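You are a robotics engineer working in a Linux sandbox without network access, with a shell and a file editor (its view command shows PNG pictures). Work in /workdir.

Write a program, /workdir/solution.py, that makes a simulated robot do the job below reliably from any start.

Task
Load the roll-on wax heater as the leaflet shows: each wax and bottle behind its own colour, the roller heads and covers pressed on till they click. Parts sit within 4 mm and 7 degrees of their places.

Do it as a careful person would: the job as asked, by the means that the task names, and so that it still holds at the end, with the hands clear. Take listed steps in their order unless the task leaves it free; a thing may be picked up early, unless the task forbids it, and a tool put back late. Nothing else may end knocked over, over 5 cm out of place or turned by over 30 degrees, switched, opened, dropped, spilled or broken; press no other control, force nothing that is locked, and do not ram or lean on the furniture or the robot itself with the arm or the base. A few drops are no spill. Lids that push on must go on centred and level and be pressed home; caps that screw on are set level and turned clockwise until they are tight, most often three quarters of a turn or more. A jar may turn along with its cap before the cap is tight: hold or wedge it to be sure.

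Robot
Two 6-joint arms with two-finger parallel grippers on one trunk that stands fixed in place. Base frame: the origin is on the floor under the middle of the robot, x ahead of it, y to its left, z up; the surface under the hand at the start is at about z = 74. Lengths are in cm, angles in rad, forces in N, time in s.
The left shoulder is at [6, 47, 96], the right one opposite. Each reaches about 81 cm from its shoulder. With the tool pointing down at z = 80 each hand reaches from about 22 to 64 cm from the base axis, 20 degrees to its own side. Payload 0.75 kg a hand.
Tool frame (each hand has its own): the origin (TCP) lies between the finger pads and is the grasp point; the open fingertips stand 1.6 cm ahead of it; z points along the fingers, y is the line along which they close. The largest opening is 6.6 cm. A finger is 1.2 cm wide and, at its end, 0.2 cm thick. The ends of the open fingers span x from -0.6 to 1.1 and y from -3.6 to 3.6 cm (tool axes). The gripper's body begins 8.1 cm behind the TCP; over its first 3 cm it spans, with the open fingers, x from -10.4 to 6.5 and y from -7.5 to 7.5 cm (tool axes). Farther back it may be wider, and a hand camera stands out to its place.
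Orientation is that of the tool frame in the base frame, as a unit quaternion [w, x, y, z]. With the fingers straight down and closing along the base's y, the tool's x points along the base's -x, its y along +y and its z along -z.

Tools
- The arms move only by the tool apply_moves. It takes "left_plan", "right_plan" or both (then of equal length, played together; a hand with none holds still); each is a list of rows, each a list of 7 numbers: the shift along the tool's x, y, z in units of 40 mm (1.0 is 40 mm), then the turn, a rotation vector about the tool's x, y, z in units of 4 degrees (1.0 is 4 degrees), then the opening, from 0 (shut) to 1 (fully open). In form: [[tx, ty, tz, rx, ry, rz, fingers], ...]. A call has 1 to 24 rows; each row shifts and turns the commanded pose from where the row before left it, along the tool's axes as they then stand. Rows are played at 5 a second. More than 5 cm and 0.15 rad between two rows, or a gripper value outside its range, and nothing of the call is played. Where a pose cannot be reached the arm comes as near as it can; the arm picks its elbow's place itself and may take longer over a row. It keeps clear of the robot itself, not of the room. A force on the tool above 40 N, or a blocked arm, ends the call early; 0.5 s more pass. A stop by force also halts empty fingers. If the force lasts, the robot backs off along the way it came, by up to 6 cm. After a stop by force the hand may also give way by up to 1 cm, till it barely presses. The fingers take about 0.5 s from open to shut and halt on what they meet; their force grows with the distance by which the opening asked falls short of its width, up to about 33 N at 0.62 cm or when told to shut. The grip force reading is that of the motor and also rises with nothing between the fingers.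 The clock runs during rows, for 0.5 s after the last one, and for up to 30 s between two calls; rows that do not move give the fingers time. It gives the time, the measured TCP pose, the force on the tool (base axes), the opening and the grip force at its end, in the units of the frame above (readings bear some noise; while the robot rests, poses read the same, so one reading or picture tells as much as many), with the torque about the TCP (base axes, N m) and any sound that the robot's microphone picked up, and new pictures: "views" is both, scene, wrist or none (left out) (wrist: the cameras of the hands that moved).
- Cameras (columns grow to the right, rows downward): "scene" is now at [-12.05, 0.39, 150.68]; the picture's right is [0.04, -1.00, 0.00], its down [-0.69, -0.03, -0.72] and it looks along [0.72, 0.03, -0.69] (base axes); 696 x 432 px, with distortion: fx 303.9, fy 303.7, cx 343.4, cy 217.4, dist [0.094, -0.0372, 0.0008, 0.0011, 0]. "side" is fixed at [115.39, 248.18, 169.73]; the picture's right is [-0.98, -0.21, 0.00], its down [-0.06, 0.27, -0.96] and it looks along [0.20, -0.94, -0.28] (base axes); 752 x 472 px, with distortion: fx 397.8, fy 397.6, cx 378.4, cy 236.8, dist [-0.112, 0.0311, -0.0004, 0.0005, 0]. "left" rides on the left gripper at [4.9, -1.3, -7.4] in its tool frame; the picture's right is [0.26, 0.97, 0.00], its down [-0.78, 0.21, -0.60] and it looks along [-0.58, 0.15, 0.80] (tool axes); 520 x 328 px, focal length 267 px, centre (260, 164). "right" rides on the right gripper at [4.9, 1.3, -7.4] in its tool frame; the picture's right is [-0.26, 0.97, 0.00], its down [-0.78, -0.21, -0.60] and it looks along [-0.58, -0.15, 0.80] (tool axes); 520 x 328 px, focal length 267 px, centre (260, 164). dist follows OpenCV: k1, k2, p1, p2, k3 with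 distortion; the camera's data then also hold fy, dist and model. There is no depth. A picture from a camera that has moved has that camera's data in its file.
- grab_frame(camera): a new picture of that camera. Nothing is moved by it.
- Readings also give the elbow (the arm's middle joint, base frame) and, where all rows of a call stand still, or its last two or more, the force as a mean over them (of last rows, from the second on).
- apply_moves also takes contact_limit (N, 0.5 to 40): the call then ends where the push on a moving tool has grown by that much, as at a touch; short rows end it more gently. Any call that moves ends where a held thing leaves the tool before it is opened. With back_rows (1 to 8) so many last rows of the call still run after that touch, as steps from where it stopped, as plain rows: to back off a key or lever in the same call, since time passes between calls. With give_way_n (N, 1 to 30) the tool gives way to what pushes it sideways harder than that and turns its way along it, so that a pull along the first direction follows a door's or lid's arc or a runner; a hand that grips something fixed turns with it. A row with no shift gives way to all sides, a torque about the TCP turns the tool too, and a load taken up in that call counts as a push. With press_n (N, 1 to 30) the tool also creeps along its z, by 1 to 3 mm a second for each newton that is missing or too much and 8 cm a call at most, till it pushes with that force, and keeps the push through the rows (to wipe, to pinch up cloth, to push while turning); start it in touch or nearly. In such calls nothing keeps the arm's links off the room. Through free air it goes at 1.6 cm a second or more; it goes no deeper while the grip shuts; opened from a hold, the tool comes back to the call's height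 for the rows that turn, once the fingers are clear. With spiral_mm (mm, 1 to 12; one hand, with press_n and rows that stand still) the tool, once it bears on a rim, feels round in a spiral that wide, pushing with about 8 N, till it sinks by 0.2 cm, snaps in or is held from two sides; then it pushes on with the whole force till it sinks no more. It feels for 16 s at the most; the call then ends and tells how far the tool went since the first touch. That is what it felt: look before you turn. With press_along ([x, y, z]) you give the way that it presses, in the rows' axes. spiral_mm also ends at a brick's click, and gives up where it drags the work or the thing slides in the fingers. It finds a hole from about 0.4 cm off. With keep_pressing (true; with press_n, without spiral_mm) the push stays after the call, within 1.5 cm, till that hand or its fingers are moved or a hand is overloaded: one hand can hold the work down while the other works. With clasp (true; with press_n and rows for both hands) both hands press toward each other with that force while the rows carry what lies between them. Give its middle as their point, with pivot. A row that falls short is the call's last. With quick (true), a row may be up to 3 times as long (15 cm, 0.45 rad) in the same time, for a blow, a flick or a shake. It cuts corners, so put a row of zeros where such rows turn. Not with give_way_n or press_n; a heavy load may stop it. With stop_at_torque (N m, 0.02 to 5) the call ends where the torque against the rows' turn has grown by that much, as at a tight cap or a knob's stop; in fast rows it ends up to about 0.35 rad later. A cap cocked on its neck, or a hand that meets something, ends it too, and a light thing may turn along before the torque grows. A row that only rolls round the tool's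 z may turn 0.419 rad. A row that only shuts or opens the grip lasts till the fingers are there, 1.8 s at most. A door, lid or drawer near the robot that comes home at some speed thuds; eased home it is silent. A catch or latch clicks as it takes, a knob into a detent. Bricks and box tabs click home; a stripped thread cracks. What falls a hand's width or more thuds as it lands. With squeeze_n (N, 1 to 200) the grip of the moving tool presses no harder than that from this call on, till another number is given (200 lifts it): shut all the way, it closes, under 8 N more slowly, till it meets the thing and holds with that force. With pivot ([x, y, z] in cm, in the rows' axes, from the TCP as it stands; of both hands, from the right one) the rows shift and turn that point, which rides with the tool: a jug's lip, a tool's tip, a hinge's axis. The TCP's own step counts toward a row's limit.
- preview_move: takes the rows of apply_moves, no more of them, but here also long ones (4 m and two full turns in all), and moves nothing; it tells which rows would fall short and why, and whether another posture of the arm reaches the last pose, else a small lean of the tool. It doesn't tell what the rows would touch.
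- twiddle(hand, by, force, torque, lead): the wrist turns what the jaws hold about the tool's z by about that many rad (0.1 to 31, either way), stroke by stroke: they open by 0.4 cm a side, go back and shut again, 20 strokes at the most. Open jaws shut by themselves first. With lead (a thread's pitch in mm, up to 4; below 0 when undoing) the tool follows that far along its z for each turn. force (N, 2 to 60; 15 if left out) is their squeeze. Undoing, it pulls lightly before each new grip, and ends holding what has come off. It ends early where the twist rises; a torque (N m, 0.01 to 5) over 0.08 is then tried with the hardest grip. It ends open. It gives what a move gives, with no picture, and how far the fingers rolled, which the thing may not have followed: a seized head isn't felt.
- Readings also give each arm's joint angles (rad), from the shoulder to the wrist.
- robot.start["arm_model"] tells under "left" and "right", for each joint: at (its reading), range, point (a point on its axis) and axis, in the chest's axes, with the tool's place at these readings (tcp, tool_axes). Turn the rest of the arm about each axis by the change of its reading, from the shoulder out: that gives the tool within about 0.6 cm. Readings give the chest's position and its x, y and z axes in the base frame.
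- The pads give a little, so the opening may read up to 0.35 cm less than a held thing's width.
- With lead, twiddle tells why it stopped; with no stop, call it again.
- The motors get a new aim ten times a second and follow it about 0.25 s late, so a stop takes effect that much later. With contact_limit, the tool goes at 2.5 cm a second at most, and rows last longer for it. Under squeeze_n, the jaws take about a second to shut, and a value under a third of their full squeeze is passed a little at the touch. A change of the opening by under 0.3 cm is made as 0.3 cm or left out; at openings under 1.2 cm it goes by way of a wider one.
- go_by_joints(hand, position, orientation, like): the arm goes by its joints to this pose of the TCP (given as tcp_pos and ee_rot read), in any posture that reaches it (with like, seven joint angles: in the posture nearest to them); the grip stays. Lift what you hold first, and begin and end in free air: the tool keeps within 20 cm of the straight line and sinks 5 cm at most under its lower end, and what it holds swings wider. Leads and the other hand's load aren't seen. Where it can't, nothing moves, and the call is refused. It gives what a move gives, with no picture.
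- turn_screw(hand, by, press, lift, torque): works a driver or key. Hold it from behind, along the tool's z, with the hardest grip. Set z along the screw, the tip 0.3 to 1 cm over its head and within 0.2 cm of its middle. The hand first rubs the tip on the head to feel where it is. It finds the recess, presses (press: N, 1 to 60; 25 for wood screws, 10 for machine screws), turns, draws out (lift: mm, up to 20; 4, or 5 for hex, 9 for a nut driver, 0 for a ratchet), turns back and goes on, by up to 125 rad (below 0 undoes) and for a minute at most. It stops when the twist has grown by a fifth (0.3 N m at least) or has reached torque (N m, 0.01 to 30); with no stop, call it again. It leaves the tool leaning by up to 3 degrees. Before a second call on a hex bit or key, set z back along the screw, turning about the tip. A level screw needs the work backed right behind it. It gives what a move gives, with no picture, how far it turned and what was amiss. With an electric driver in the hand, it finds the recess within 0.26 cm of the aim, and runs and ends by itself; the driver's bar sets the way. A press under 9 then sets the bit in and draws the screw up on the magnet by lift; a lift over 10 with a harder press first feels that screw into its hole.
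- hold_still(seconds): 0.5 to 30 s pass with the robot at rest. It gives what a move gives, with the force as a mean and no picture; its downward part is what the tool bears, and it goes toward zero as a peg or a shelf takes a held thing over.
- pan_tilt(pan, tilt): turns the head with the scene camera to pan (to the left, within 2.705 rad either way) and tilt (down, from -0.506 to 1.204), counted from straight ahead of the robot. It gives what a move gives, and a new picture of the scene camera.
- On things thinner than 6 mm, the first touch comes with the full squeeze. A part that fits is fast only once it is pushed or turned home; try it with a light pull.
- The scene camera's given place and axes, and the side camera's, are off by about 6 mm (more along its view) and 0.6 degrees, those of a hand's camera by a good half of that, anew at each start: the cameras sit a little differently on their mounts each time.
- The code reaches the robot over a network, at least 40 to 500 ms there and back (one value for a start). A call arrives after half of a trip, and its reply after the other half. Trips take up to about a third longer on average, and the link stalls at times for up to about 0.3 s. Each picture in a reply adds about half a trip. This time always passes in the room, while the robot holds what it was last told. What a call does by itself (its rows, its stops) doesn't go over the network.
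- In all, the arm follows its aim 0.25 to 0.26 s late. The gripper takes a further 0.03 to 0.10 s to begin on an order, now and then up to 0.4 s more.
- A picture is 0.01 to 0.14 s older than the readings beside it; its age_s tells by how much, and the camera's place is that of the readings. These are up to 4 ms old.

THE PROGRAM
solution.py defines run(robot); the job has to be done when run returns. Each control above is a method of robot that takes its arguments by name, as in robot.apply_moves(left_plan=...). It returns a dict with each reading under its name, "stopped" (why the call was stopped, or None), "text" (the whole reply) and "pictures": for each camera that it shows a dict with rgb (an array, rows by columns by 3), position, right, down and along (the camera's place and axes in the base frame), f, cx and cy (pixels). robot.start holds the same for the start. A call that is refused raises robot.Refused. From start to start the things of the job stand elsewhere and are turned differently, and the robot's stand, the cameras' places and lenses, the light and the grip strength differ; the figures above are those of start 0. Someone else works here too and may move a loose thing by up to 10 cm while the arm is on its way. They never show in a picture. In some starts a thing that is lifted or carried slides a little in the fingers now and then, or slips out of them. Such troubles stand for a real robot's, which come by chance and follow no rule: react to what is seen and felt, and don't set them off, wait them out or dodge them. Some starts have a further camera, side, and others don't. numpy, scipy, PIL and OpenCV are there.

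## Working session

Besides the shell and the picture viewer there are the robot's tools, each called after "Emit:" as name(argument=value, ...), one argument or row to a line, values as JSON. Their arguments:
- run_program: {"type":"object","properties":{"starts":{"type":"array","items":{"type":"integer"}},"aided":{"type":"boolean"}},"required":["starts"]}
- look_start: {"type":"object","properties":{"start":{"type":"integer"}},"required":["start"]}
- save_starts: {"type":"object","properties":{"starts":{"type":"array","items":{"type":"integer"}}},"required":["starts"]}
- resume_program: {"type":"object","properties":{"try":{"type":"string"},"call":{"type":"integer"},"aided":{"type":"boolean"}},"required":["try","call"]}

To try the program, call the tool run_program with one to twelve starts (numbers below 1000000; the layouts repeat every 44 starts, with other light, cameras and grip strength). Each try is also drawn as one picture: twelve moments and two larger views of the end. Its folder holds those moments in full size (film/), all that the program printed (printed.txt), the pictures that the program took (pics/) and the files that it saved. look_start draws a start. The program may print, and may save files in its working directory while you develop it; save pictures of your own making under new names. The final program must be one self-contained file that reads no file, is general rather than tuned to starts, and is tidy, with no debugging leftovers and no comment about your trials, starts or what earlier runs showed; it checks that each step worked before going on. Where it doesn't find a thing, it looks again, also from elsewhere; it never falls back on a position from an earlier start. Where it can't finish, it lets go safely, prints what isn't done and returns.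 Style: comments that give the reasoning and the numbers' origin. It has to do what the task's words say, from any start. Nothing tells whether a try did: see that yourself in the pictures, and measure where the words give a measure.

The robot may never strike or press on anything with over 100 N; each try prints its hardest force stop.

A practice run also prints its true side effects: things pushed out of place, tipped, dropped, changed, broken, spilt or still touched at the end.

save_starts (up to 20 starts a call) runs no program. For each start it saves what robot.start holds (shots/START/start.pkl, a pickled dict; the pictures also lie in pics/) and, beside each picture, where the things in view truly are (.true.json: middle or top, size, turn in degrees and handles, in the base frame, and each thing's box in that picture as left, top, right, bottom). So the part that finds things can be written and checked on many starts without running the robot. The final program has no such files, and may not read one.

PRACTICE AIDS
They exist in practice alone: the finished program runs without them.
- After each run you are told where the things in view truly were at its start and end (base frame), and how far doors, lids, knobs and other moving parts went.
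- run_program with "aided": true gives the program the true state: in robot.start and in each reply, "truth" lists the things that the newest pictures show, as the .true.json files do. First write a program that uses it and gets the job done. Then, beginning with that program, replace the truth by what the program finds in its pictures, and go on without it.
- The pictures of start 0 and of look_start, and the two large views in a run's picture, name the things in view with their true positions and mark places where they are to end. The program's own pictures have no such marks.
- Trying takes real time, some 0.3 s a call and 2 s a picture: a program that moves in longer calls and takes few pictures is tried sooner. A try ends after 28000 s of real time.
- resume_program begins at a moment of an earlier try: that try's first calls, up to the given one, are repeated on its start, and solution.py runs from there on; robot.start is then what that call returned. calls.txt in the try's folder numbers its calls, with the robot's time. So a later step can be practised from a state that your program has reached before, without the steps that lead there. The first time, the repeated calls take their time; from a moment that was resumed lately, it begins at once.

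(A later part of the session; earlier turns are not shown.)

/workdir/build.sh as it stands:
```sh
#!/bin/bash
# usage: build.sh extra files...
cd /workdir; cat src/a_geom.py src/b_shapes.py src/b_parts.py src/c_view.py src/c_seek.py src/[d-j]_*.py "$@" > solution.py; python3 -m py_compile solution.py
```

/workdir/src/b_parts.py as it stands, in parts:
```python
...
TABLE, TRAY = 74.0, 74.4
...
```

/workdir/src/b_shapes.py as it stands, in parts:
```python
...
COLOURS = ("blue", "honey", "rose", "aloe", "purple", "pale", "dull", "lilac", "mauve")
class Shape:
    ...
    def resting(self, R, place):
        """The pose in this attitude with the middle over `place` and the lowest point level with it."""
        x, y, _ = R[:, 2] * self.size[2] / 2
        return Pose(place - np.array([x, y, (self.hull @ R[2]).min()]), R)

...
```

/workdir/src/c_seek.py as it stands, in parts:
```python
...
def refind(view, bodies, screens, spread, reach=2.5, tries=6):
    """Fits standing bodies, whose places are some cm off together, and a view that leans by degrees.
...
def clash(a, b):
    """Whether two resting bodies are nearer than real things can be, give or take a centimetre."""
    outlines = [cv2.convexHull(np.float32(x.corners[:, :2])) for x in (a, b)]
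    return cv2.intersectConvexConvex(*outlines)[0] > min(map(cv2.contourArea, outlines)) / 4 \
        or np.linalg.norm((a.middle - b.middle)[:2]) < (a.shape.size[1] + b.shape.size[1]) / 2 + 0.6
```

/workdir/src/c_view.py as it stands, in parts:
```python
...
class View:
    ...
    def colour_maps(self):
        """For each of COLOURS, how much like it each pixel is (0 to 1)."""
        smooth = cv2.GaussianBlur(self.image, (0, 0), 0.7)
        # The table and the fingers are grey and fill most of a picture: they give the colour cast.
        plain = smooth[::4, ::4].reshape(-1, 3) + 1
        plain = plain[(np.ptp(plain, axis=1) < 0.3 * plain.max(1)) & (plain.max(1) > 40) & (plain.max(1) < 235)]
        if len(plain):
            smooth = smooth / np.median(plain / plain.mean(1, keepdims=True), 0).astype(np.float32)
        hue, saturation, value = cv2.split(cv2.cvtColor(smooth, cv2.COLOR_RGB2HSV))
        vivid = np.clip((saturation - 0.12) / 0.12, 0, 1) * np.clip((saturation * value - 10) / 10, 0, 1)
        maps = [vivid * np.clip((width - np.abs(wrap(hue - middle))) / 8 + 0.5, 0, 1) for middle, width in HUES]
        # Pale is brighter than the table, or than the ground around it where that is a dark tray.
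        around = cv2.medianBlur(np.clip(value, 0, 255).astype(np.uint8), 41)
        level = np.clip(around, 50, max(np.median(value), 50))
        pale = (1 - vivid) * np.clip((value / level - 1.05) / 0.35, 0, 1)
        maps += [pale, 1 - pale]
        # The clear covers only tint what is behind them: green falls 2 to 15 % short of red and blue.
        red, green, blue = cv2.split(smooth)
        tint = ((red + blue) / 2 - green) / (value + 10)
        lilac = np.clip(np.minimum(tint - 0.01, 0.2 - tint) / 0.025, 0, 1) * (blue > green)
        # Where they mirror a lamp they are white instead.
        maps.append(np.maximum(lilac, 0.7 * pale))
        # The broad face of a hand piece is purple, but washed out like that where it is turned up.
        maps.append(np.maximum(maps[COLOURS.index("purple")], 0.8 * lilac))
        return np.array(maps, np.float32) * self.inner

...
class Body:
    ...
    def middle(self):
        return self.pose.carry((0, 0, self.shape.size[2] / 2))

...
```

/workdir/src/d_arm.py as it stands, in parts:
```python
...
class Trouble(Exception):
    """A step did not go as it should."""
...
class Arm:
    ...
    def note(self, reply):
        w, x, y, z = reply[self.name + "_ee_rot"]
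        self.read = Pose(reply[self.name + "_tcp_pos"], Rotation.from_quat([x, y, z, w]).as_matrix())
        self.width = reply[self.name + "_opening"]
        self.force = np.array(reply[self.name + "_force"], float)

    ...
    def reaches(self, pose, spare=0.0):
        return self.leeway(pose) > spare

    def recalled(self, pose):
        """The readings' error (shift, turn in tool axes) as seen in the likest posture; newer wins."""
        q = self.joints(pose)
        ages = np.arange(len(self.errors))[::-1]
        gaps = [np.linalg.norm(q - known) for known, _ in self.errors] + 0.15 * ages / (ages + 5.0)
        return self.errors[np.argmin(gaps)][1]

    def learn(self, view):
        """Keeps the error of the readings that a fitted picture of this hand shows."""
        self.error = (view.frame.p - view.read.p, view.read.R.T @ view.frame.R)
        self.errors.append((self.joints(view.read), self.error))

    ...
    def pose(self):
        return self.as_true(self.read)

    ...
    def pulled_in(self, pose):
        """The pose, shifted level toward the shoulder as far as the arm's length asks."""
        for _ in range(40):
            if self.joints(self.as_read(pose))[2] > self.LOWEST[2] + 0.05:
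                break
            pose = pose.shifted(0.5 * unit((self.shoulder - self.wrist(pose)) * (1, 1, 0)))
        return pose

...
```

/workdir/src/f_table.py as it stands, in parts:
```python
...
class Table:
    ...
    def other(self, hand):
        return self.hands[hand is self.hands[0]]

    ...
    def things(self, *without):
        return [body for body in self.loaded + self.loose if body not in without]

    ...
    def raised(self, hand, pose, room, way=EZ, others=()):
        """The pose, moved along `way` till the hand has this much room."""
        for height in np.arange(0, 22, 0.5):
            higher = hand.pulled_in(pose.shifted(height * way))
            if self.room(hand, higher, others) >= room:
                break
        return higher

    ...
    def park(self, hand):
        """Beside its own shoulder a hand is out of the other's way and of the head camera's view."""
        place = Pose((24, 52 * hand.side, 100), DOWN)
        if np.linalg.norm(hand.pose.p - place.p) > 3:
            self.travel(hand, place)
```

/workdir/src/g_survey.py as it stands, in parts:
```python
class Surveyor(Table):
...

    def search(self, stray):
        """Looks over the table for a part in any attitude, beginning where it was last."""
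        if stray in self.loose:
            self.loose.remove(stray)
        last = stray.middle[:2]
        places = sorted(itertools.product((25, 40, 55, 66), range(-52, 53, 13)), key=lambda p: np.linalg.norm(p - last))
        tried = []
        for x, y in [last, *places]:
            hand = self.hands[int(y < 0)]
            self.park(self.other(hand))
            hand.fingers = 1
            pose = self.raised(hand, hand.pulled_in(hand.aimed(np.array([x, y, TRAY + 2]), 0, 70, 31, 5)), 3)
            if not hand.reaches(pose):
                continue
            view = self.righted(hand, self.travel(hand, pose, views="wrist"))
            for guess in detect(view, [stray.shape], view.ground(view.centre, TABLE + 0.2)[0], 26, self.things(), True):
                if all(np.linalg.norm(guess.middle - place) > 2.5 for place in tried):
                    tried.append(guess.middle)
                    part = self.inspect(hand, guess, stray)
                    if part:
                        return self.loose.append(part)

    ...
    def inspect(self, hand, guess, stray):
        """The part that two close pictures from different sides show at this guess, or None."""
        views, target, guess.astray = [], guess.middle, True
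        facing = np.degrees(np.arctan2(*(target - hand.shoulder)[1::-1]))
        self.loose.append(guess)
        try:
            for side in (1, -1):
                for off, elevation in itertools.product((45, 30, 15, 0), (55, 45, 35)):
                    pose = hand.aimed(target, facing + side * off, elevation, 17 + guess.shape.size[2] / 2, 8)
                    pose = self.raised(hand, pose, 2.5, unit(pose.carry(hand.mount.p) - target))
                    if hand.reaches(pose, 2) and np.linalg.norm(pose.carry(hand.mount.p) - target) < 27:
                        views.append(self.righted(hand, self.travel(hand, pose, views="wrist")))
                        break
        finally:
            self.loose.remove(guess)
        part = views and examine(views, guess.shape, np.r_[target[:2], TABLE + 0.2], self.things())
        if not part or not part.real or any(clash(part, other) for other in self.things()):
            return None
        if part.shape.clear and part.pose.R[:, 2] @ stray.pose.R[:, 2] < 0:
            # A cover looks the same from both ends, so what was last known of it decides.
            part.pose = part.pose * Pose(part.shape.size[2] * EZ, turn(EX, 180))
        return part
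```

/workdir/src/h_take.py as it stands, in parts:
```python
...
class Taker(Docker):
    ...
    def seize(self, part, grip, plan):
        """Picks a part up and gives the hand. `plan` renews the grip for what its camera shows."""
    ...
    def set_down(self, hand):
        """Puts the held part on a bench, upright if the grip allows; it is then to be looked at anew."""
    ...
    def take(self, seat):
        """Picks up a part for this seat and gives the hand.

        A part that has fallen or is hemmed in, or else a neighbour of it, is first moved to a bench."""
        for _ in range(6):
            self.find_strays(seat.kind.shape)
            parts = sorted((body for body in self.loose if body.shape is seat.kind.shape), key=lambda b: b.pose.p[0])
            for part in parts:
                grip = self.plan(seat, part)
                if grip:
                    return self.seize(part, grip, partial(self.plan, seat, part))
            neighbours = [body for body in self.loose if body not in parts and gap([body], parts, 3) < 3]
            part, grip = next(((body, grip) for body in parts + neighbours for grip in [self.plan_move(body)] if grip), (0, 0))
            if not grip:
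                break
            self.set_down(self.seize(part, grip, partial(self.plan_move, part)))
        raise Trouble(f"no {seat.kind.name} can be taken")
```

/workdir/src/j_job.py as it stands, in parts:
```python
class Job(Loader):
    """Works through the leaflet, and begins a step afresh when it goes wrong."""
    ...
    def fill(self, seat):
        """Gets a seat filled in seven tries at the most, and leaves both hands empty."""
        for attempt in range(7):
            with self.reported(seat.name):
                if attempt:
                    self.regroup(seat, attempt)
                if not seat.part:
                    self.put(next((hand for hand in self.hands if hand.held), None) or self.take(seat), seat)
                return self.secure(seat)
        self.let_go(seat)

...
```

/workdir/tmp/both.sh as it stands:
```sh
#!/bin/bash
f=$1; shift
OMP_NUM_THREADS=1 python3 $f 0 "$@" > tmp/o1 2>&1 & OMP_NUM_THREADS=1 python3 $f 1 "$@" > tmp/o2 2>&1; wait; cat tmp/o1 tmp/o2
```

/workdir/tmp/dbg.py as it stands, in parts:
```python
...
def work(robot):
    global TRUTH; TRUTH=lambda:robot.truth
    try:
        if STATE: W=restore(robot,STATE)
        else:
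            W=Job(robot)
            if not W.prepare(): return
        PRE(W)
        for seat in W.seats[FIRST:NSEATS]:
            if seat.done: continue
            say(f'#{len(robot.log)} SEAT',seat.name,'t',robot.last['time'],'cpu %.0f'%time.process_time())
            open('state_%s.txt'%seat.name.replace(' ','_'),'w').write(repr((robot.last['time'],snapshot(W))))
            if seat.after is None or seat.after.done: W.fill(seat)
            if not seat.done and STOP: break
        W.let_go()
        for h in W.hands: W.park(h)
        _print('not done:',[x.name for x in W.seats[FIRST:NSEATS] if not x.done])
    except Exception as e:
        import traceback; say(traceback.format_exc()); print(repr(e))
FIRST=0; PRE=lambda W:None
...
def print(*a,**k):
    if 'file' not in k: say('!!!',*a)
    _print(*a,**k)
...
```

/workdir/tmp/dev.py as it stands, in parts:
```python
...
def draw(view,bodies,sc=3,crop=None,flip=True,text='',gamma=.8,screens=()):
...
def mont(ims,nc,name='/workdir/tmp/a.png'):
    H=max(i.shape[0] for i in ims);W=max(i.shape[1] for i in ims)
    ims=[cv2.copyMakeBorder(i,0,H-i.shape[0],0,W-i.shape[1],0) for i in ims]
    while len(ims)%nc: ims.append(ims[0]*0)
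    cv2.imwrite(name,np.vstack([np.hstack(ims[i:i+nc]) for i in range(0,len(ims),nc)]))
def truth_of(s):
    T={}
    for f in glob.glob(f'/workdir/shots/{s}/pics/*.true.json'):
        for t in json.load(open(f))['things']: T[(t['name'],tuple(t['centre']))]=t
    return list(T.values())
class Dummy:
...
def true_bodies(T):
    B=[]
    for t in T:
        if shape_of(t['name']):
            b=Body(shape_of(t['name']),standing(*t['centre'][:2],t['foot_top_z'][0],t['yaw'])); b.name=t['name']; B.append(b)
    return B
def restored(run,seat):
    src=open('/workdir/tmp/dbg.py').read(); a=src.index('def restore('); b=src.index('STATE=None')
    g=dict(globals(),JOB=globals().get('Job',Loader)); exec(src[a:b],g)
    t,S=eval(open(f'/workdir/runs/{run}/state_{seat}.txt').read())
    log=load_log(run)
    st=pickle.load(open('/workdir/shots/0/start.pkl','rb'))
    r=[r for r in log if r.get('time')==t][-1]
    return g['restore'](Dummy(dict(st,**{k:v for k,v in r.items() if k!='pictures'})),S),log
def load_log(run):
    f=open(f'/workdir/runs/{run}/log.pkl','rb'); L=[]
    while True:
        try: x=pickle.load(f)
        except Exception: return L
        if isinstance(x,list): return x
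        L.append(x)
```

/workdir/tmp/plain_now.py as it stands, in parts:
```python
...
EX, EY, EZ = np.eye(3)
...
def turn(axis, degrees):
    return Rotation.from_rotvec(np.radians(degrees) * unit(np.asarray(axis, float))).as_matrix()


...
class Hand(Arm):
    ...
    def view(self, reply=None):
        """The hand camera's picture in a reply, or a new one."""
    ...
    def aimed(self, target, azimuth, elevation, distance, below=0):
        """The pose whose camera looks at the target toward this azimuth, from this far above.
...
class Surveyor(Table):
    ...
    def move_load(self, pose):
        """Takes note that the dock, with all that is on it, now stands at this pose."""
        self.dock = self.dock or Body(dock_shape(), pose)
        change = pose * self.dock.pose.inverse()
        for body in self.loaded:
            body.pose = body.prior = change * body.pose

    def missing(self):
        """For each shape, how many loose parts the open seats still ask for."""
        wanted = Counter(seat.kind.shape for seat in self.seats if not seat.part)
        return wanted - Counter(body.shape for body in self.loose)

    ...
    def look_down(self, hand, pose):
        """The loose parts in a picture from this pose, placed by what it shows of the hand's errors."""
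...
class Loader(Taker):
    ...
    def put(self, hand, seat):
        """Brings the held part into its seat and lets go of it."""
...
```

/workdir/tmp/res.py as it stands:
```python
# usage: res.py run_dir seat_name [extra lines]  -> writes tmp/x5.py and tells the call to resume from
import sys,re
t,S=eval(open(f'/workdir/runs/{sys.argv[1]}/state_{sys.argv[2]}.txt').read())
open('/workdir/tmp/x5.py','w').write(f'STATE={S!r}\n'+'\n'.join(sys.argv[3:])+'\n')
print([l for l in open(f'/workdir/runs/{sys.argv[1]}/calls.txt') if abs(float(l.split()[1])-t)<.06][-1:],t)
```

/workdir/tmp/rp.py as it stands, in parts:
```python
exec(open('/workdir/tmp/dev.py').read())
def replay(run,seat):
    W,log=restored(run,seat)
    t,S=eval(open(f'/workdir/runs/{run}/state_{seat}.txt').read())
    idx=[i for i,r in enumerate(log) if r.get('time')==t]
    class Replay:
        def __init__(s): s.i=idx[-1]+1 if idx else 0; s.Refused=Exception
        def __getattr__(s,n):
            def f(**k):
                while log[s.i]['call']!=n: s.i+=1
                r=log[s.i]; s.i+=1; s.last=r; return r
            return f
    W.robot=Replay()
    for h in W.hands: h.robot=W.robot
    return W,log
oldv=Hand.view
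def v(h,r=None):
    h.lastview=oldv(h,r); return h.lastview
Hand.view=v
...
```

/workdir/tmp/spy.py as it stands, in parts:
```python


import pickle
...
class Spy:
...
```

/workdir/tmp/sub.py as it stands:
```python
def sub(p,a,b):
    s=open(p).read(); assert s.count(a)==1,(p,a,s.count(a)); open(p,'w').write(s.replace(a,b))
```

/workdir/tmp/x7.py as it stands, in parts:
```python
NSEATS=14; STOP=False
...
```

```bash
cd /workdir && cut -c1-200 runs/024_start4/debug.txt | grep -v "confirm True"
```

```text
#0 SEAT aloe hand piece t 1296.9 cpu 0
  #0 seize plan_move left [40.55 3.05 75.73] lean 89 tool tilt 1 w 6.1/6.6 true [40.4, 3.2, 75.9] tilt 90 yaw -32.0
      #7 l miss r[0.60 0.31 -0.43] p[-0.04 0.04 -0.63] F [0.90 -0.50 -3.30] w 5.68 
      #8 l miss r[0.64 0.63 0.04] p[-0.15 0.06 -0.39] F [3.50 -4.00 -2.70] w 5.68 
      #9 l miss r[-0.18 0.14 0.25] p[0.03 -0.16 0.28] F [0.20 -0.40 -0.40] w 5.68 
  #10 TROUBLE the left arm: stopped in row 6 (left hand): the force on the tool changed by as much as was asked 
      #11 l miss r[0.33 0.32 0.10] p[-0.12 0.14 0.04] F [-1.50 1.30 1.10] w 6.6 
  #12 set down [42.00 3.92 75.90] lean 90
  #13-15 inspect [42.09 3.91 76.06] lean 90 sc 0.81 -> [42.09 3.82 75.82] lean 89 sup 0.75 true [41.9, 3.8, 75.9] tilt 90 yaw -178.0
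  #15 seize plan_move left [42.09 3.82 75.82] lean 89 tool tilt 24 w 6.1/6.6 true [41.9, 3.8, 75.9] tilt 90 yaw -178.0
  #17 confirm False [('[42.09 3.82 75.82]', True)]
!!! aloe hand piece: a part is no longer where it was
  #18-20 inspect [42.08 3.88 76.07] lean 90 sc 0.64 -> [42.10 3.87 75.83] lean 89 sup 0.75 true [41.9, 3.8, 75.9] tilt 90 yaw -178.0
  #20 seize plan_move left [42.10 3.87 75.83] lean 89 tool tilt 24 w 6.1/6.6 true [41.9, 3.8, 75.9] tilt 90 yaw -178.0
  #22 confirm False [('[42.10 3.87 75.83]', True)]
!!! aloe hand piece: a part is no longer where it was
#24 dock [26.99 0.79 74.00] -89.4 [([27.8, 1.0, 75.7], -89.0)]
  #26-28 inspect [42.10 3.87 76.06] lean 90 sc 0.81 -> [42.11 3.86 75.81] lean 89 sup 0.75 true [41.9, 3.8, 75.9] tilt 90 yaw -178.0
  #28 seize plan_move left [42.11 3.86 75.81] lean 89 tool tilt 24 w 6.1/6.6 true [41.9, 3.8, 75.9] tilt 90 yaw -178.0
  #30 confirm False [('[42.11 3.86 75.81]', True)]
!!! aloe hand piece: a part is no longer where it was
#32 dock [26.99 0.79 74.00] -89.3 [([27.8, 1.0, 75.7], -89.0)]
  #34-36 inspect [42.22 3.87 76.08] lean 90 sc 0.81 -> [42.15 3.82 75.80] lean 89 sup 0.74 true [41.9, 3.8, 75.9] tilt 90 yaw -178.0
  #36 seize plan_move left [42.15 3.82 75.80] lean 89 tool tilt 24 w 6.1/6.6 true [41.9, 3.8, 75.9] tilt 90 yaw -178.0
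  #38 confirm False [('[42.15 3.82 75.80]', True)]
!!! aloe hand piece: a part is no longer where it was
#40 dock [26.99 0.79 74.00] -89.4 [([27.8, 1.0, 75.7], -89.0)]
  #42-44 inspect [42.16 3.87 76.07] lean 90 sc 0.63 -> [42.15 3.83 75.79] lean 89 sup 0.75 true [41.9, 3.8, 75.9] tilt 90 yaw -178.0
  #44 seize plan_move left [42.15 3.83 75.79] lean 89 tool tilt 24 w 6.1/6.6 true [41.9, 3.8, 75.9] tilt 90 yaw -178.0
  #46 confirm False [('[42.15 3.83 75.79]', True)]
!!! aloe hand piece: a part is no longer where it was
#48 dock [26.99 0.79 74.00] -89.3 [([27.8, 1.0, 75.7], -89.0)]
  #50-52 inspect [42.30 3.84 76.07] lean 90 sc 0.81 -> [42.16 3.79 75.77] lean 89 sup 0.74 true [41.9, 3.8, 75.9] tilt 90 yaw -178.0
  #52 seize plan_move left [42.16 3.79 75.77] lean 89 tool tilt 24 w 6.1/6.6 true [41.9, 3.8, 75.9] tilt 90 yaw -178.0
  #54 confirm False [('[42.16 3.79 75.77]', True)]
!!! aloe hand piece: a part is no longer where it was
#56 dock [26.99 0.79 74.00] -89.3 [([27.8, 1.0, 75.7], -89.0)]
  #58-60 inspect [42.34 3.85 76.07] lean 90 sc 0.81 -> [42.15 3.72 75.75] lean 89 sup 0.74 true [41.9, 3.8, 75.9] tilt 90 yaw -178.0
  #60 seize plan_move left [42.15 3.72 75.75] lean 89 tool tilt 24 w 6.1/6.6 true [41.9, 3.8, 75.9] tilt 90 yaw -178.0
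  #62 confirm False [('[42.15 3.72 75.75]', True)]
!!! aloe hand piece: a part is no longer where it was
```

```bash
cd /workdir && cat > tmp/t66.py <<'E'
exec(open('/workdir/tmp/rp.py').read())
W,_=restored('021_start4','aloe_cartridge'); log=load_log('024_start4')
part=[b for b in W.loose if b.pose.lean>45][0]; part.pose=part.shape.resting(turn(EZ,-178)@part.shape.rests[1],np.array([42,3.8,74.0]))
if part.pose.R[1,2]<0: part.pose=part.shape.resting(turn(EZ,2)@part.shape.rests[1],np.array([42,3.8,74.0]))
h=W.hands[0]; ims=[]
for i in (15,16):
    h.note(log[i]); h.error=h.recalled(h.read); v=h.view(log[i]); ims.append(draw(v,[part],1)); s=refind(v,[part],W.things(part),W.STANDING)[0]; h.learn(v); part.pose=s.pose
    print(s.middle,s.support,s.shown,s.edges,s.colours,s.score); ims.append(draw(v,[s],1))
mont(ims,4)
E
python3 tmp/t66.py
```

```text
Traceback (most recent call last):
  File "/workdir/tmp/t66.py", line 7, in <module>
    h.note(log[i]); h.error=h.recalled(h.read); v=h.view(log[i]); ims.append(draw(v,[part],1)); s=refind(v,[part],W.things(part),W.STANDING)[0]; h.learn(v); part.pose=s.pose
                                                  ~~~~~~^^^^^^^^
  File "<string>", line 18, in v
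  File "<string>", line 32, in view
KeyError: 'left'
```

```bash
cd /workdir && sed -i "s/for i in (15,16):/for i in [i for i in range(15,18) if log[i].get('pictures')][:2]:/" tmp/t66.py && python3 tmp/t66.py
```

```text
[41.8   3.89 75.88] 0.7053482483815549 49.0139905123639 0.4589147914663516 0.26666667064030963 0.4757670138195072
[41.75  3.67 75.86] 0.810572273538751 76.28158170941789 0.5019571964240941 0.5 0.6497446376732747
```

View /workdir/tmp/a.png

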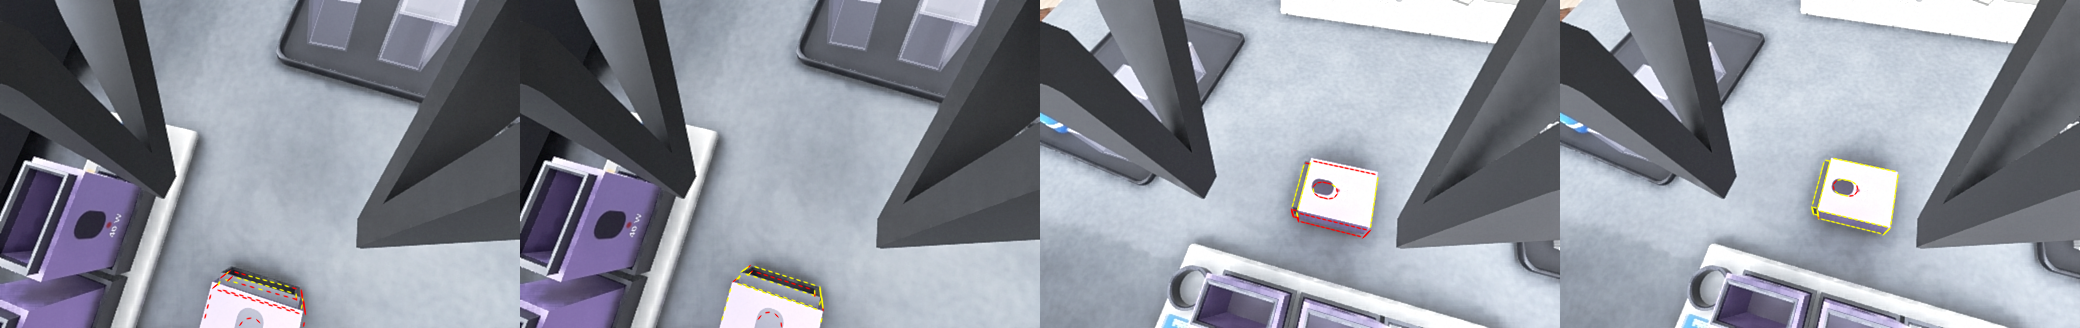

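```bash
cd /workdir && python3 - <<'E'
exec(open('tmp/sub.py').read())
sub('src/c_view.py','''maps[COLOURS.index("purple")], 0.8 * lilac))''','''maps[COLOURS.index("purple")], 0.8 * np.maximum(lilac, pale)))''')
E
grep -l "survey\|look_down" tmp/t*.py; cat tmp/t37.py; ls -d runs/01[5-8]* | wc -l
```

```text
tmp/t20.py
exec(open('/workdir/tmp/gt.py').read())
half=int(sys.argv[1]); rng=np.random.default_rng(half); R=[]; t0=time.time()
for g in GT[half::2]:
    if g[3]<.55 or g[4][2]>91 or g[5][2,2]>-.8 or abs(g[4][1])<15 or g[4][0]<40: continue
    h,r,v,B=case(g); true=v.frame
    def off(b):
        d=true.inverse().carry(b.pose.carry((0,0,b.shape.size[2]))); return np.hypot(d[0],d[1])
    b=min(B,key=off); k=B.index(b)
    for x in B: x.spread=sigmas(.2,1,.1,.1)
    fit([v],B,(),(1.3,1,.8)); true=v.frame; rel=true.inverse()*b.pose
    for n in range(4):
        W=Surveyor.__new__(Surveyor); W.dock=None; W.seats=[]; c=rng.normal(size=3)*(.7,.7,0)
        W.loose=[Body(x.shape,standing(*(x.pose.p+c+rng.normal(size=3)*(.2,.2,0)),x.pose.yaw+2*rng.normal()),W.STANDING) for x in B]
        h.error=(np.zeros(3),h.read.R.T@true.R@Rotation.from_rotvec(np.radians(2.2)*rng.normal(size=3)).as_matrix())
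        ok=W.confirm(h,r,W.loose[k]); p=W.loose[k]
        e=(h.pose*rel).twist_from(p.pose); e[2]=0 if p.shape.round else e[2]; top=(h.pose*rel).carry((0,0,p.shape.size[2]))-p.pose.carry((0,0,p.shape.size[2]))
        R.append((ok,np.linalg.norm(top),np.degrees(np.linalg.norm(e[:3]))))
        if not ok or R[-1][1]>.3 or R[-1][2]>3: print(g[:3],p.shape.size,ok,f2(top),tw(e),'c',f2(c))
R=np.array(R); ok=R[:,0]>0; print(len(R),'fail',(~ok).sum(),'bad',(ok&((R[:,1]>.3)|(R[:,2]>3))).sum(),'median',np.median(R[ok],0),'90%',np.percentile(R[ok],90,axis=0),'%.1f s each'%((time.time()-t0)/len(R)))
20
```

```bash
cd /workdir && cat > tmp/t67.py <<'E'
# replays the survey of recorded runs with the present code
exec(open('/workdir/tmp/dev.py').read())
def f2(v): return '['+' '.join('%.2f'%x for x in np.ravel(v))+']'
runs=sorted(glob.glob('runs/018_*')+glob.glob('runs/021_*')+glob.glob('runs/017_*'))[int(sys.argv[1])::2]
for run in runs:
    s=int(run.split('start')[1]); log=load_log(run[5:]); st=pickle.load(open(f'shots/{s}/start.pkl','rb'))
    if len(log)<100 or log[2].get('call')!='pan_tilt' and log[1].get('call')!='pan_tilt' and log[3].get('call')!='pan_tilt': continue
    W=Job(Dummy(st)); T=true_bodies(truth_of(s)); d=[b for b in T if 'dock' in b.name][0]; W.move_load(d.pose)
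    pics=[r for r in log[:16] if set(r.get('pictures',{}))&{'left','right'}][:8]; found=[]
    for r in pics:
        h=W.hands['right' in r['pictures']]; h.note(r); h.error=h.recalled(h.read); W.travel=lambda *a,**k:r
        found+=W.look_down(h,None)
    for body in sorted(found,key=lambda b:-b.score):
        if W.missing()[body.shape] and not any(clash(body,o) for o in W.things()): W.loose.append(body)
    def err(b): return min(np.linalg.norm(t.middle-b.middle) for t in T if np.allclose(t.shape.size,b.shape.size) and np.allclose(t.shape.spots[0],b.shape.spots[0]))
    wrong=[(b.shape.size[2].item(),round(float(b.score),2)) for b in found if err(b)>2.5]
    print(run[5:],'missing',sum(W.missing().values()),'maxerr %.1f'%max(map(err,W.loose)),'min score %.2f'%min(b.score for b in W.loose),'piece min %.2f'%min(b.score for b in W.loose if b.shape.size[2]==8.5),'wrong',wrong,flush=True)
E
timeout 578 tmp/both.sh tmp/t67.py
```

```text
017_start3 missing 0 maxerr 0.7 min score 0.67 piece min 0.67 wrong [(5.85, 0.46), (5.85, 0.45), (2.8, 0.55), (10.6, 0.47), (10.6, 0.67), (5.85, 0.56), (5.85, 0.46), (5.85, 0.5), (5.85, 0.48)]
017_start5 missing 0 maxerr 0.4 min score 0.68 piece min 0.69 wrong [(2.8, 0.5), (10.6, 0.63)]
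018_start1 missing 0 maxerr 0.4 min score 0.61 piece min 0.79 wrong [(5.85, 0.52), (2.8, 0.58), (10.6, 0.56), (2.8, 0.53), (10.6, 0.52), (10.6, 0.5), (10.6, 0.57), (5.85, 0.5), (5.85, 0.45), (5.85, 0.49)]
Traceback (most recent call last):
  File "/workdir/tmp/t67.py", line 6, in <module>
    s=int(run.split('start')[1]); log=load_log(run[5:]); st=pickle.load(open(f'shots/{s}/start.pkl','rb'))
                                      ~~~~~~~~^^^^^^^^^
  File "<string>", line 55, in load_log
FileNotFoundError: [Errno 2] No such file or directory: '/workdir/runs/018_start11/log.pkl'
017_start2 missing 0 maxerr 0.4 min score 0.72 piece min 0.73 wrong [(5.85, 0.51), (10.6, 0.57), (5.85, 0.48), (5.85, 0.49)]
017_start6 missing 0 maxerr 0.6 min score 0.70 piece min 0.70 wrong [(5.85, 0.55), (5.85, 0.46), (2.8, 0.52), (2.8, 0.45), (5.85, 0.51), (5.85, 0.47), (5.85, 0.51), (5.85, 0.45), (5.85, 0.45)]
018_start10 missing 0 maxerr 1.9 min score 0.69 piece min 0.72 wrong [(5.85, 0.48), (5.85, 0.49), (2.8, 0.67), (2.8, 0.63), (2.8, 0.55), (5.85, 0.49), (5.85, 0.51)]
018_start12 missing 0 maxerr 1.5 min score 0.68 piece min 0.68 wrong [(5.85, 0.45), (5.85, 0.52), (10.6, 0.58), (10.6, 0.56), (10.6, 0.64), (5.85, 0.45), (5.85, 0.47), (5.85, 0.52), (5.85, 0.52), (5.85, 0.57), (5.85, 0.46)]
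018_start2 missing 0 maxerr 0.6 min score 0.73 piece min 0.74 wrong [(2.8, 0.5), (10.6, 0.58), (5.85, 0.48)]
018_start5 missing 0 maxerr 0.8 min score 0.63 piece min 0.70 wrong [(10.6, 0.62)]
018_start7 missing 0 maxerr 0.4 min score 0.71 piece min 0.72 wrong [(5.85, 0.47), (5.85, 0.54), (5.85, 0.51), (5.85, 0.51)]
018_start9 missing 0 maxerr 0.5 min score 0.68 piece min 0.74 wrong [(5.85, 0.53), (5.85, 0.51), (5.85, 0.46), (5.85, 0.54), (5.85, 0.5), (5.85, 0.45), (5.85, 0.51), (5.85, 0.46)]
021_start3 missing 0 maxerr 0.6 min score 0.65 piece min 0.65 wrong [(2.8, 0.49), (10.6, 0.64), (5.85, 0.56), (5.85, 0.49), (5.85, 0.49), (5.85, 0.46), (5.85, 0.54), (5.85, 0.46)]
021_start6 missing 0 maxerr 0.7 min score 0.71 piece min 0.72 wrong [(5.85, 0.47), (5.85, 0.46), (5.85, 0.45), (5.85, 0.48), (2.8, 0.53), (5.85, 0.53), (5.85, 0.52), (5.85, 0.56)]
```

```bash
cd /workdir && python3 tmp/res.py 021_start4 aloe_cartridge 'FIRST=2; NSEATS=3'; ./build.sh tmp/spy.py tmp/dbg.py tmp/x5.py
```

```text
['350 1296.9 s apply_moves\n'] 1296.9
```

Emit:
resume_program(
  try="021_start4",
  call=350,
  aided=true,
)

```text
start 4: the program ran to its end; ended at 1475 s after 59 calls; force stops 0; side effects: none; picture: runs/025_start4/film.png
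truly, at the start (base frame, cm): wax heater dock middle [55.0, 2.8, 75.7], turned 66.0 degrees; wax hand piece middle [49.7, 42.6, 78.7], turned -100.0 degrees; honey wax cartridge middle [57.8, -33.6, 79.7], turned -84.0 degrees; wax hand piece middle [56.6, 41.9, 78.7], turned -97.0 degrees; rose wax cartridge middle [64.7, -33.5, 79.7], turned -88.0 degrees; wax hand piece middle [63.5, 41.2, 78.7], turned -94.0 degrees; aloe wax cartridge middle [50.9, -33.7, 79.7], turned -92.0 degrees; wax cleanser bottle middle [42.9, 43.6, 79.2], turned -106.0 degrees; wax oil bottle middle [44.0, -34.1, 79.2], turned -79.0 degrees; roller head middle [43.8, -23.1, 75.8], turned -94.0 degrees; heater cover middle [41.8, 32.6, 77.4], turned -92.0 degrees; roller head middle [50.7, -23.0, 75.8], turned -88.0 degrees; heater cover middle [48.7, 31.9, 77.4], turned -97.0 degrees; roller head middle [57.6, -22.9, 75.8], turned -82.0 degrees; heater cover middle [55.5, 31.2, 77.4], turned -102.0 degrees; wax tray middle [54.2, -28.2, 74.6], turned -89.0 degrees
truly, at the end (base frame, cm): wax heater dock middle [27.8, 1.0, 75.7], turned -89.0 degrees; wax hand piece middle [28.6, 8.9, 79.6], turned 91.0 degrees; honey wax cartridge middle [57.8, -33.6, 79.7], turned -84.0 degrees; wax hand piece middle [28.7, 1.0, 79.6], turned 91.0 degrees; rose wax cartridge middle [64.7, -33.5, 79.7], turned -88.0 degrees; wax hand piece middle [28.8, -7.1, 79.6], turned -89.0 degrees; aloe wax cartridge middle [50.9, -33.7, 79.7], turned -92.0 degrees; wax cleanser bottle middle [42.9, 43.6, 79.2], turned -106.0 degrees; wax oil bottle middle [44.0, -34.1, 79.2], turned -79.0 degrees; roller head middle [43.8, -23.1, 75.8], turned -94.0 degrees; heater cover middle [41.8, 32.6, 77.4],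 turned -92.0 degrees; roller head middle [50.7, -23.0, 75.8], turned -88.0 degrees; heater cover middle [48.7, 31.9, 77.4], turned -97.0 degrees; roller head middle [57.6, -22.9, 75.8], turned -82.0 degrees; heater cover middle [55.5, 31.2, 77.4], turned -102.0 degrees; heater tray middle [52.6, 37.1, 74.6], turned -96.0 degrees
not done: []
```

```bash
cd /workdir && cut -c1-200 runs/025_start4/debug.txt | grep -v "confirm True" | sed 's/| chg.*//' | head -40
```

```text
#0 SEAT aloe hand piece t 1296.9 cpu 0
  #0 seize plan_move left [40.55 3.05 75.73] lean 89 tool tilt 1 w 6.1/6.6 true [40.4, 3.2, 75.9] tilt 90 yaw -32.0
      #6 l miss r[0.84 0.83 -0.45] p[-0.18 0.05 -0.84] F [1.00 -1.40 -3.30] w 5.63 
      #7 l miss r[0.81 0.79 0.05] p[-0.25 0.12 -0.74] F [5.30 -4.80 -2.80] w 5.63 
      #8 l miss r[-0.09 0.23 0.18] p[-0.02 -0.03 -0.20] F [0.50 -1.30 -0.10] w 5.63 
  #9 TROUBLE the left arm: stopped in row 6 (left hand): the force on the tool changed by as much as was asked 
      #10 l miss r[-0.16 0.17 -0.15] p[-0.06 -0.02 -0.01] F [0.10 0.30 -0.70] w 6.6 
  #11 set down [42.00 3.92 75.90] lean 90
  #12-14 inspect [41.90 3.66 76.04] lean 90 sc 0.80 -> [41.92 3.62 75.85] lean 89 sup 0.75 true [41.7, 3.6, 75.9] tilt 90 yaw 179.0
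  #14 seize plan_move left [41.92 3.62 75.85] lean 89 tool tilt 24 w 6.1/6.6 true [41.7, 3.6, 75.9] tilt 90 yaw 179.0
      #21 l miss r[0.75 0.71 -0.07] p[-0.13 0.13 -0.57] F [0.90 -1.50 -4.10] w 5.7 
      #23 l miss r[-0.17 0.06 0.02] p[-0.06 0.21 -0.02] F [0.40 -0.30 0.00] w 5.7 
      #24 l miss r[0.12 0.08 0.20] p[0.17 0.11 0.03] F [-3.20 1.70 0.20] w 5.7 
      #25 l miss r[-0.87 -0.63 -0.03] p[0.31 -0.09 0.56] F [-3.50 3.60 5.70] w 5.7 
      #26 l miss r[-0.58 -0.26 0.12] p[0.25 -0.07 0.22] F [-2.10 0.20 1.00] w 6.6 
  #27 set down [42.00 3.92 78.25] lean 0
  #29-31 inspect [43.02 4.25 77.36] lean 90 sc 0.67 -> [42.97 4.21 78.12] lean 1 sup 0.77 true [42.7, 4.2, 78.2] tilt 0 yaw 4.0
  #31 seize plan left [42.97 4.21 78.12] lean 1 tool tilt 10 w 3.8/5.6 true [42.7, 4.2, 78.2] tilt 0 yaw 4.0
      #36 l miss r[0.41 0.81 0.38] p[-0.08 0.09 -0.71] F [1.30 -0.60 -3.00] w 3.74 
      #38 l miss r[0.07 0.60 0.33] p[0.15 -0.35 -0.05] F [1.10 -2.30 -0.30] w 3.74 
   #41 v2 mid [8.12 0.51 15.42] foot [8.27 0.52 11.18] yaw -0.2 lean 2.1 sup 0.67/147 true mid [8.21 0.76 15.10] yaw 0 tilt 1 
      #42 l miss r[-0.33 0.50 0.64] p[0.42 -0.19 0.34] F [-2.60 7.40 -2.00] w 3.74 
      #43 l miss r[-0.33 0.20 0.98] p[0.55 -0.07 0.41] F [-0.50 0.60 -0.20] w 3.74 
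      #44 l miss r[-0.25 0.26 0.66] p[0.35 -0.13 0.23] F [-0.30 -1.70 0.10] w 3.74 
      #45 l miss r[-0.09 0.23 0.01] p[0.19 -0.02 0.13] F [-1.30 1.30 0.20] w 3.74 
   #46 v1 mid [8.17 1.01 8.05] foot [8.15 0.98 3.80] yaw 0.1 lean 0.6 sup 0.69/84 true mid [8.22 1.16 8.10] yaw 0 tilt 1 
      #47 l miss r[0.08 0.25 0.00] p[0.05 -0.04 0.45] F [-1.80 6.00 6.20] w 3.74 
      #48 l miss r[0.41 0.40 -0.17] p[-0.05 0.07 -0.63] F [1.30 -3.00 1.00] w 3.74 
      #49 l miss r[0.08 0.24 -0.16] p[-0.02 0.00 0.05] F [-3.50 7.30 10.10] w 3.74 
      #50 l miss r[0.25 0.24 -0.16] p[-0.01 0.01 0.03] F [-1.10 4.90 17.90] w 3.74 
      #51 l miss r[0.25 0.24 -0.24] p[-0.02 0.00 0.00] F [-1.40 3.50 7.60] w 3.74 
      #52 l miss r[0.17 0.31 -0.33] p[-0.02 -0.01 0.00] F [-0.60 0.80 -0.60] w 5.63 
   #56 v2 mid [8.03 0.72 5.65] foot [8.07 0.71 1.40] yaw 0.1 lean 0.6 sup 0.70/178 true mid [8.12 0.86 5.60] yaw 0 tilt 0 
```

```bash
cd /workdir && grep -l "left the tool\|left the fingers" runs/*/printed.txt runs/*/debug.txt 2>/dev/null | cut -d/ -f2 | sort -u | while read r; do echo "== $r"; grep -m2 -B3 "left the tool\|left the fingers" runs/$r/debug.txt | cut -c1-170; done 2>/dev/null | head -70
```

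```text
== 017_start4
#3 dock [53.89 2.39 74.00] 65.6 [([55.0, 2.8, 75.7], 66.0)]
#13 survey [('[50.45 -33.93]', 0.85), ('[48.24 32.23]', 0.83), ('[41.69 32.80]', 0.82), ('[55.08 31.43]', 0.82), ('[57.22 -33.82]', 0.77), ('[57.12 -23.27]', 0.77), ('[43
#24 dock [45.23 1.15 74.00] 56.3 [([46.3, 1.5, 75.7], 57.0)]
  #30 TROUBLE the left arm stopped: stopped in row 23 (left hand): the held thing left the tool; the commanded pose is now the measured one 
!!! the left arm stopped: stopped in row 23 (left hand): the held thing left the tool; the commanded pose is now the measured one
== 018_start1
#3 dock [49.37 -6.04 74.00] 80.4 [([49.6, -5.2, 75.7], 80.0)]
#23 survey [('[58.03 -44.04]', 0.87), ('[64.91 -44.02]', 0.86), ('[42.52 32.51]', 0.85), ('[56.40 32.06]', 0.84), ('[44.18 -44.20]', 0.83), ('[51.09 -43.92]', 0.83), ('[4
  #31 TROUBLE the right arm stopped: stopped in row 4 (right hand): the held thing left the tool; the commanded pose is now the measured one 
!!! the right arm stopped: stopped in row 4 (right hand): the held thing left the tool; the commanded pose is now the measured one
== 018_start12
  #259 confirm True r[0.00 -0.00 0.38] p[0.16 0.07 0.01] err [-0.00 0.00 -0.05] [-1.34 -2.44 -1.55]
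  #260 confirm True r[0.00 0.00 -0.01] p[0.02 0.02 0.01] err [-0.00 -0.00 -0.07] [-0.99 -2.14 -1.43]
      #263 r miss r[-0.32 1.17 0.12] p[-0.28 -0.07 -0.53] F [-0.60 0.30 -2.80] w 2.32 
  #266 TROUBLE the right arm stopped: stopped in row 4 (right hand): the held thing left the tool; the commanded pose is now the measured one 
!!! honey roller head: the right arm stopped: stopped in row 4 (right hand): the held thing left the tool; the commanded pose is now the measured one
== 018_start4
#3 dock [53.88 2.39 74.00] 65.6 [([55.0, 2.8, 75.7], 66.0)]
#13 survey [('[55.37 30.93]', 0.84), ('[50.71 -33.99]', 0.83), ('[48.69 32.09]', 0.83), ('[43.06 43.70]', 0.82), ('[56.94 41.86]', 0.79), ('[57.52 -34.07]', 0.78), ('[41.
#24 dock [45.09 0.85 74.00] 55.3 [([46.2, 1.2, 75.7], 56.0)]
  #30 TROUBLE the left arm stopped: stopped in row 24 (left hand): the held thing left the tool; the commanded pose is now the measured one 
!!! the left arm stopped: stopped in row 24 (left hand): the held thing left the tool; the commanded pose is now the measured one
== 018_start6
#3 dock [50.66 2.56 74.00] -101.8 [([50.3, 3.1, 75.7], -102.0)]
#13 survey [('[50.92 -33.93]', 0.83), ('[50.28 30.85]', 0.82), ('[57.16 31.13]', 0.82), ('[42.54 41.95]', 0.81), ('[44.34 -34.94]', 0.8), ('[49.86 41.56]', 0.79), ('[65.1
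  #19 TROUBLE the left arm stopped: stopped in row 14 (left hand): the held thing left the tool; the commanded pose is now the measured one 
!!! the left arm stopped: stopped in row 14 (left hand): the held thing left the tool; the commanded pose is now the measured one
== 019_start19
#3 dock [49.06 -5.29 74.00] 128.4 [([50.2, -5.4, 75.7], 128.0)]
#13 survey [('[54.07 21.32]', 0.93), ('[50.98 -43.91]', 0.85), ('[57.81 -43.76]', 0.84), ('[39.87 22.79]', 0.84), ('[64.68 -43.68]', 0.82), ('[47.21 21.97]', 0.81), ('[44
  #20 TROUBLE the right arm stopped: stopped in row 24 (right hand): the held thing left the tool; the commanded pose is now the measured one 
!!! the right arm stopped: stopped in row 24 (right hand): the held thing left the tool; the commanded pose is now the measured one
== 021_start6
  #555 seize plan right [65.28 -34.27 79.83] lean 0 tool tilt 12 w 2.4/4.2 true [64.9, -34.0, 79.7] tilt 0 yaw -89.0
  #556 confirm True r[0.00 0.00 0.16] p[-0.28 0.05 0.01] err [-0.00 -0.00 -0.03] [0.59 3.15 -1.11]
  #557 confirm True r[0.00 0.00 -0.14] p[0.04 0.02 0.01] err [-0.00 0.00 -0.06] [0.60 3.18 -1.13]
  #561 TROUBLE the right arm: stopped in row 4 (right hand): the held thing left the tool 
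!!! rose cartridge: the right arm: stopped in row 4 (right hand): the held thing left the tool
```

```bash
cd /workdir && python3 - <<'E'
exec(open('tmp/sub.py').read())
p='src/g_survey.py'; s=open(p).read()
old=s[s.index("    def search(self"):s.index("            if not hand.reaches(pose):\n                continue\n            view = self.righted")]
new='''    def search(self, stray):
        """Looks over the table for a part in any attitude, beginning where it was last.

        A second sweep looks between the places of the first, and from the side."""
        if stray in self.loose:
            self.loose.remove(stray)
        last, looks, tried = stray.middle[:2], [], []
        for xs, first, azimuth in (((25, 40, 55, 66), -52, 0), ((32, 47, 60), -45, 25)):
            places = sorted(itertools.product(xs, range(first, 53, 13)), key=lambda p: np.linalg.norm(p - last))
            looks += [(x, y, azimuth) for x, y in [last, *places]]
        for x, y, azimuth in looks:
            hand = self.hands[int(y < 0)]
            self.park(self.other(hand))
            hand.fingers = 1
            pose = hand.aimed(np.array([x, y, TRAY + 2]), -azimuth * hand.side, 70, 31, 5)
            pose = self.raised(hand, hand.pulled_in(pose), 3)
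'''
s=s.replace(old,new); open(p,'w').write(s)
sub(p,"if all(np.linalg.norm(guess.middle - place) > 2.5 for place in tried):\n                    tried.append(guess.middle)",
      "if all(np.linalg.norm((*guess.middle, azimuth) - place) > 2.5 for place in tried):\n                    tried.append(np.r_[guess.middle, azimuth])")
sub('src/h_take.py','''        """Picks up a part for this seat and gives the hand.
''','''        """Picks up a part for this seat and gives the hand, or None if none is to be had.
''')
sub('src/h_take.py','''                break
            self.set_down(self.seize(part, grip, partial(self.plan_move, part)))
        raise Trouble(f"no {seat.kind.name} can be taken")''','''                return None
            self.set_down(self.seize(part, grip, partial(self.plan_move, part)))
        return None''')
sub('src/j_job.py','''                    self.put(next((hand for hand in self.hands if hand.held), None) or self.take(seat), seat)
''','''                    hand = next((hand for hand in self.hands if hand.held), None) or self.take(seat)
                    if hand is None:
                        return print(f"{seat.name}: no such part is in sight and within reach")
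                    self.put(hand, seat)
''')
sub('tmp/dbg.py',"for seat in W.seats[FIRST:NSEATS]:","for seat in 2*W.seats[FIRST:NSEATS]:")
sub('tmp/dbg.py',"            if seat.done: continue","            if seat.done or (seat.after and not seat.after.done): continue")
E
./build.sh tmp/spy.py tmp/dbg.py tmp/x7.py
```

```text
(no output)
```

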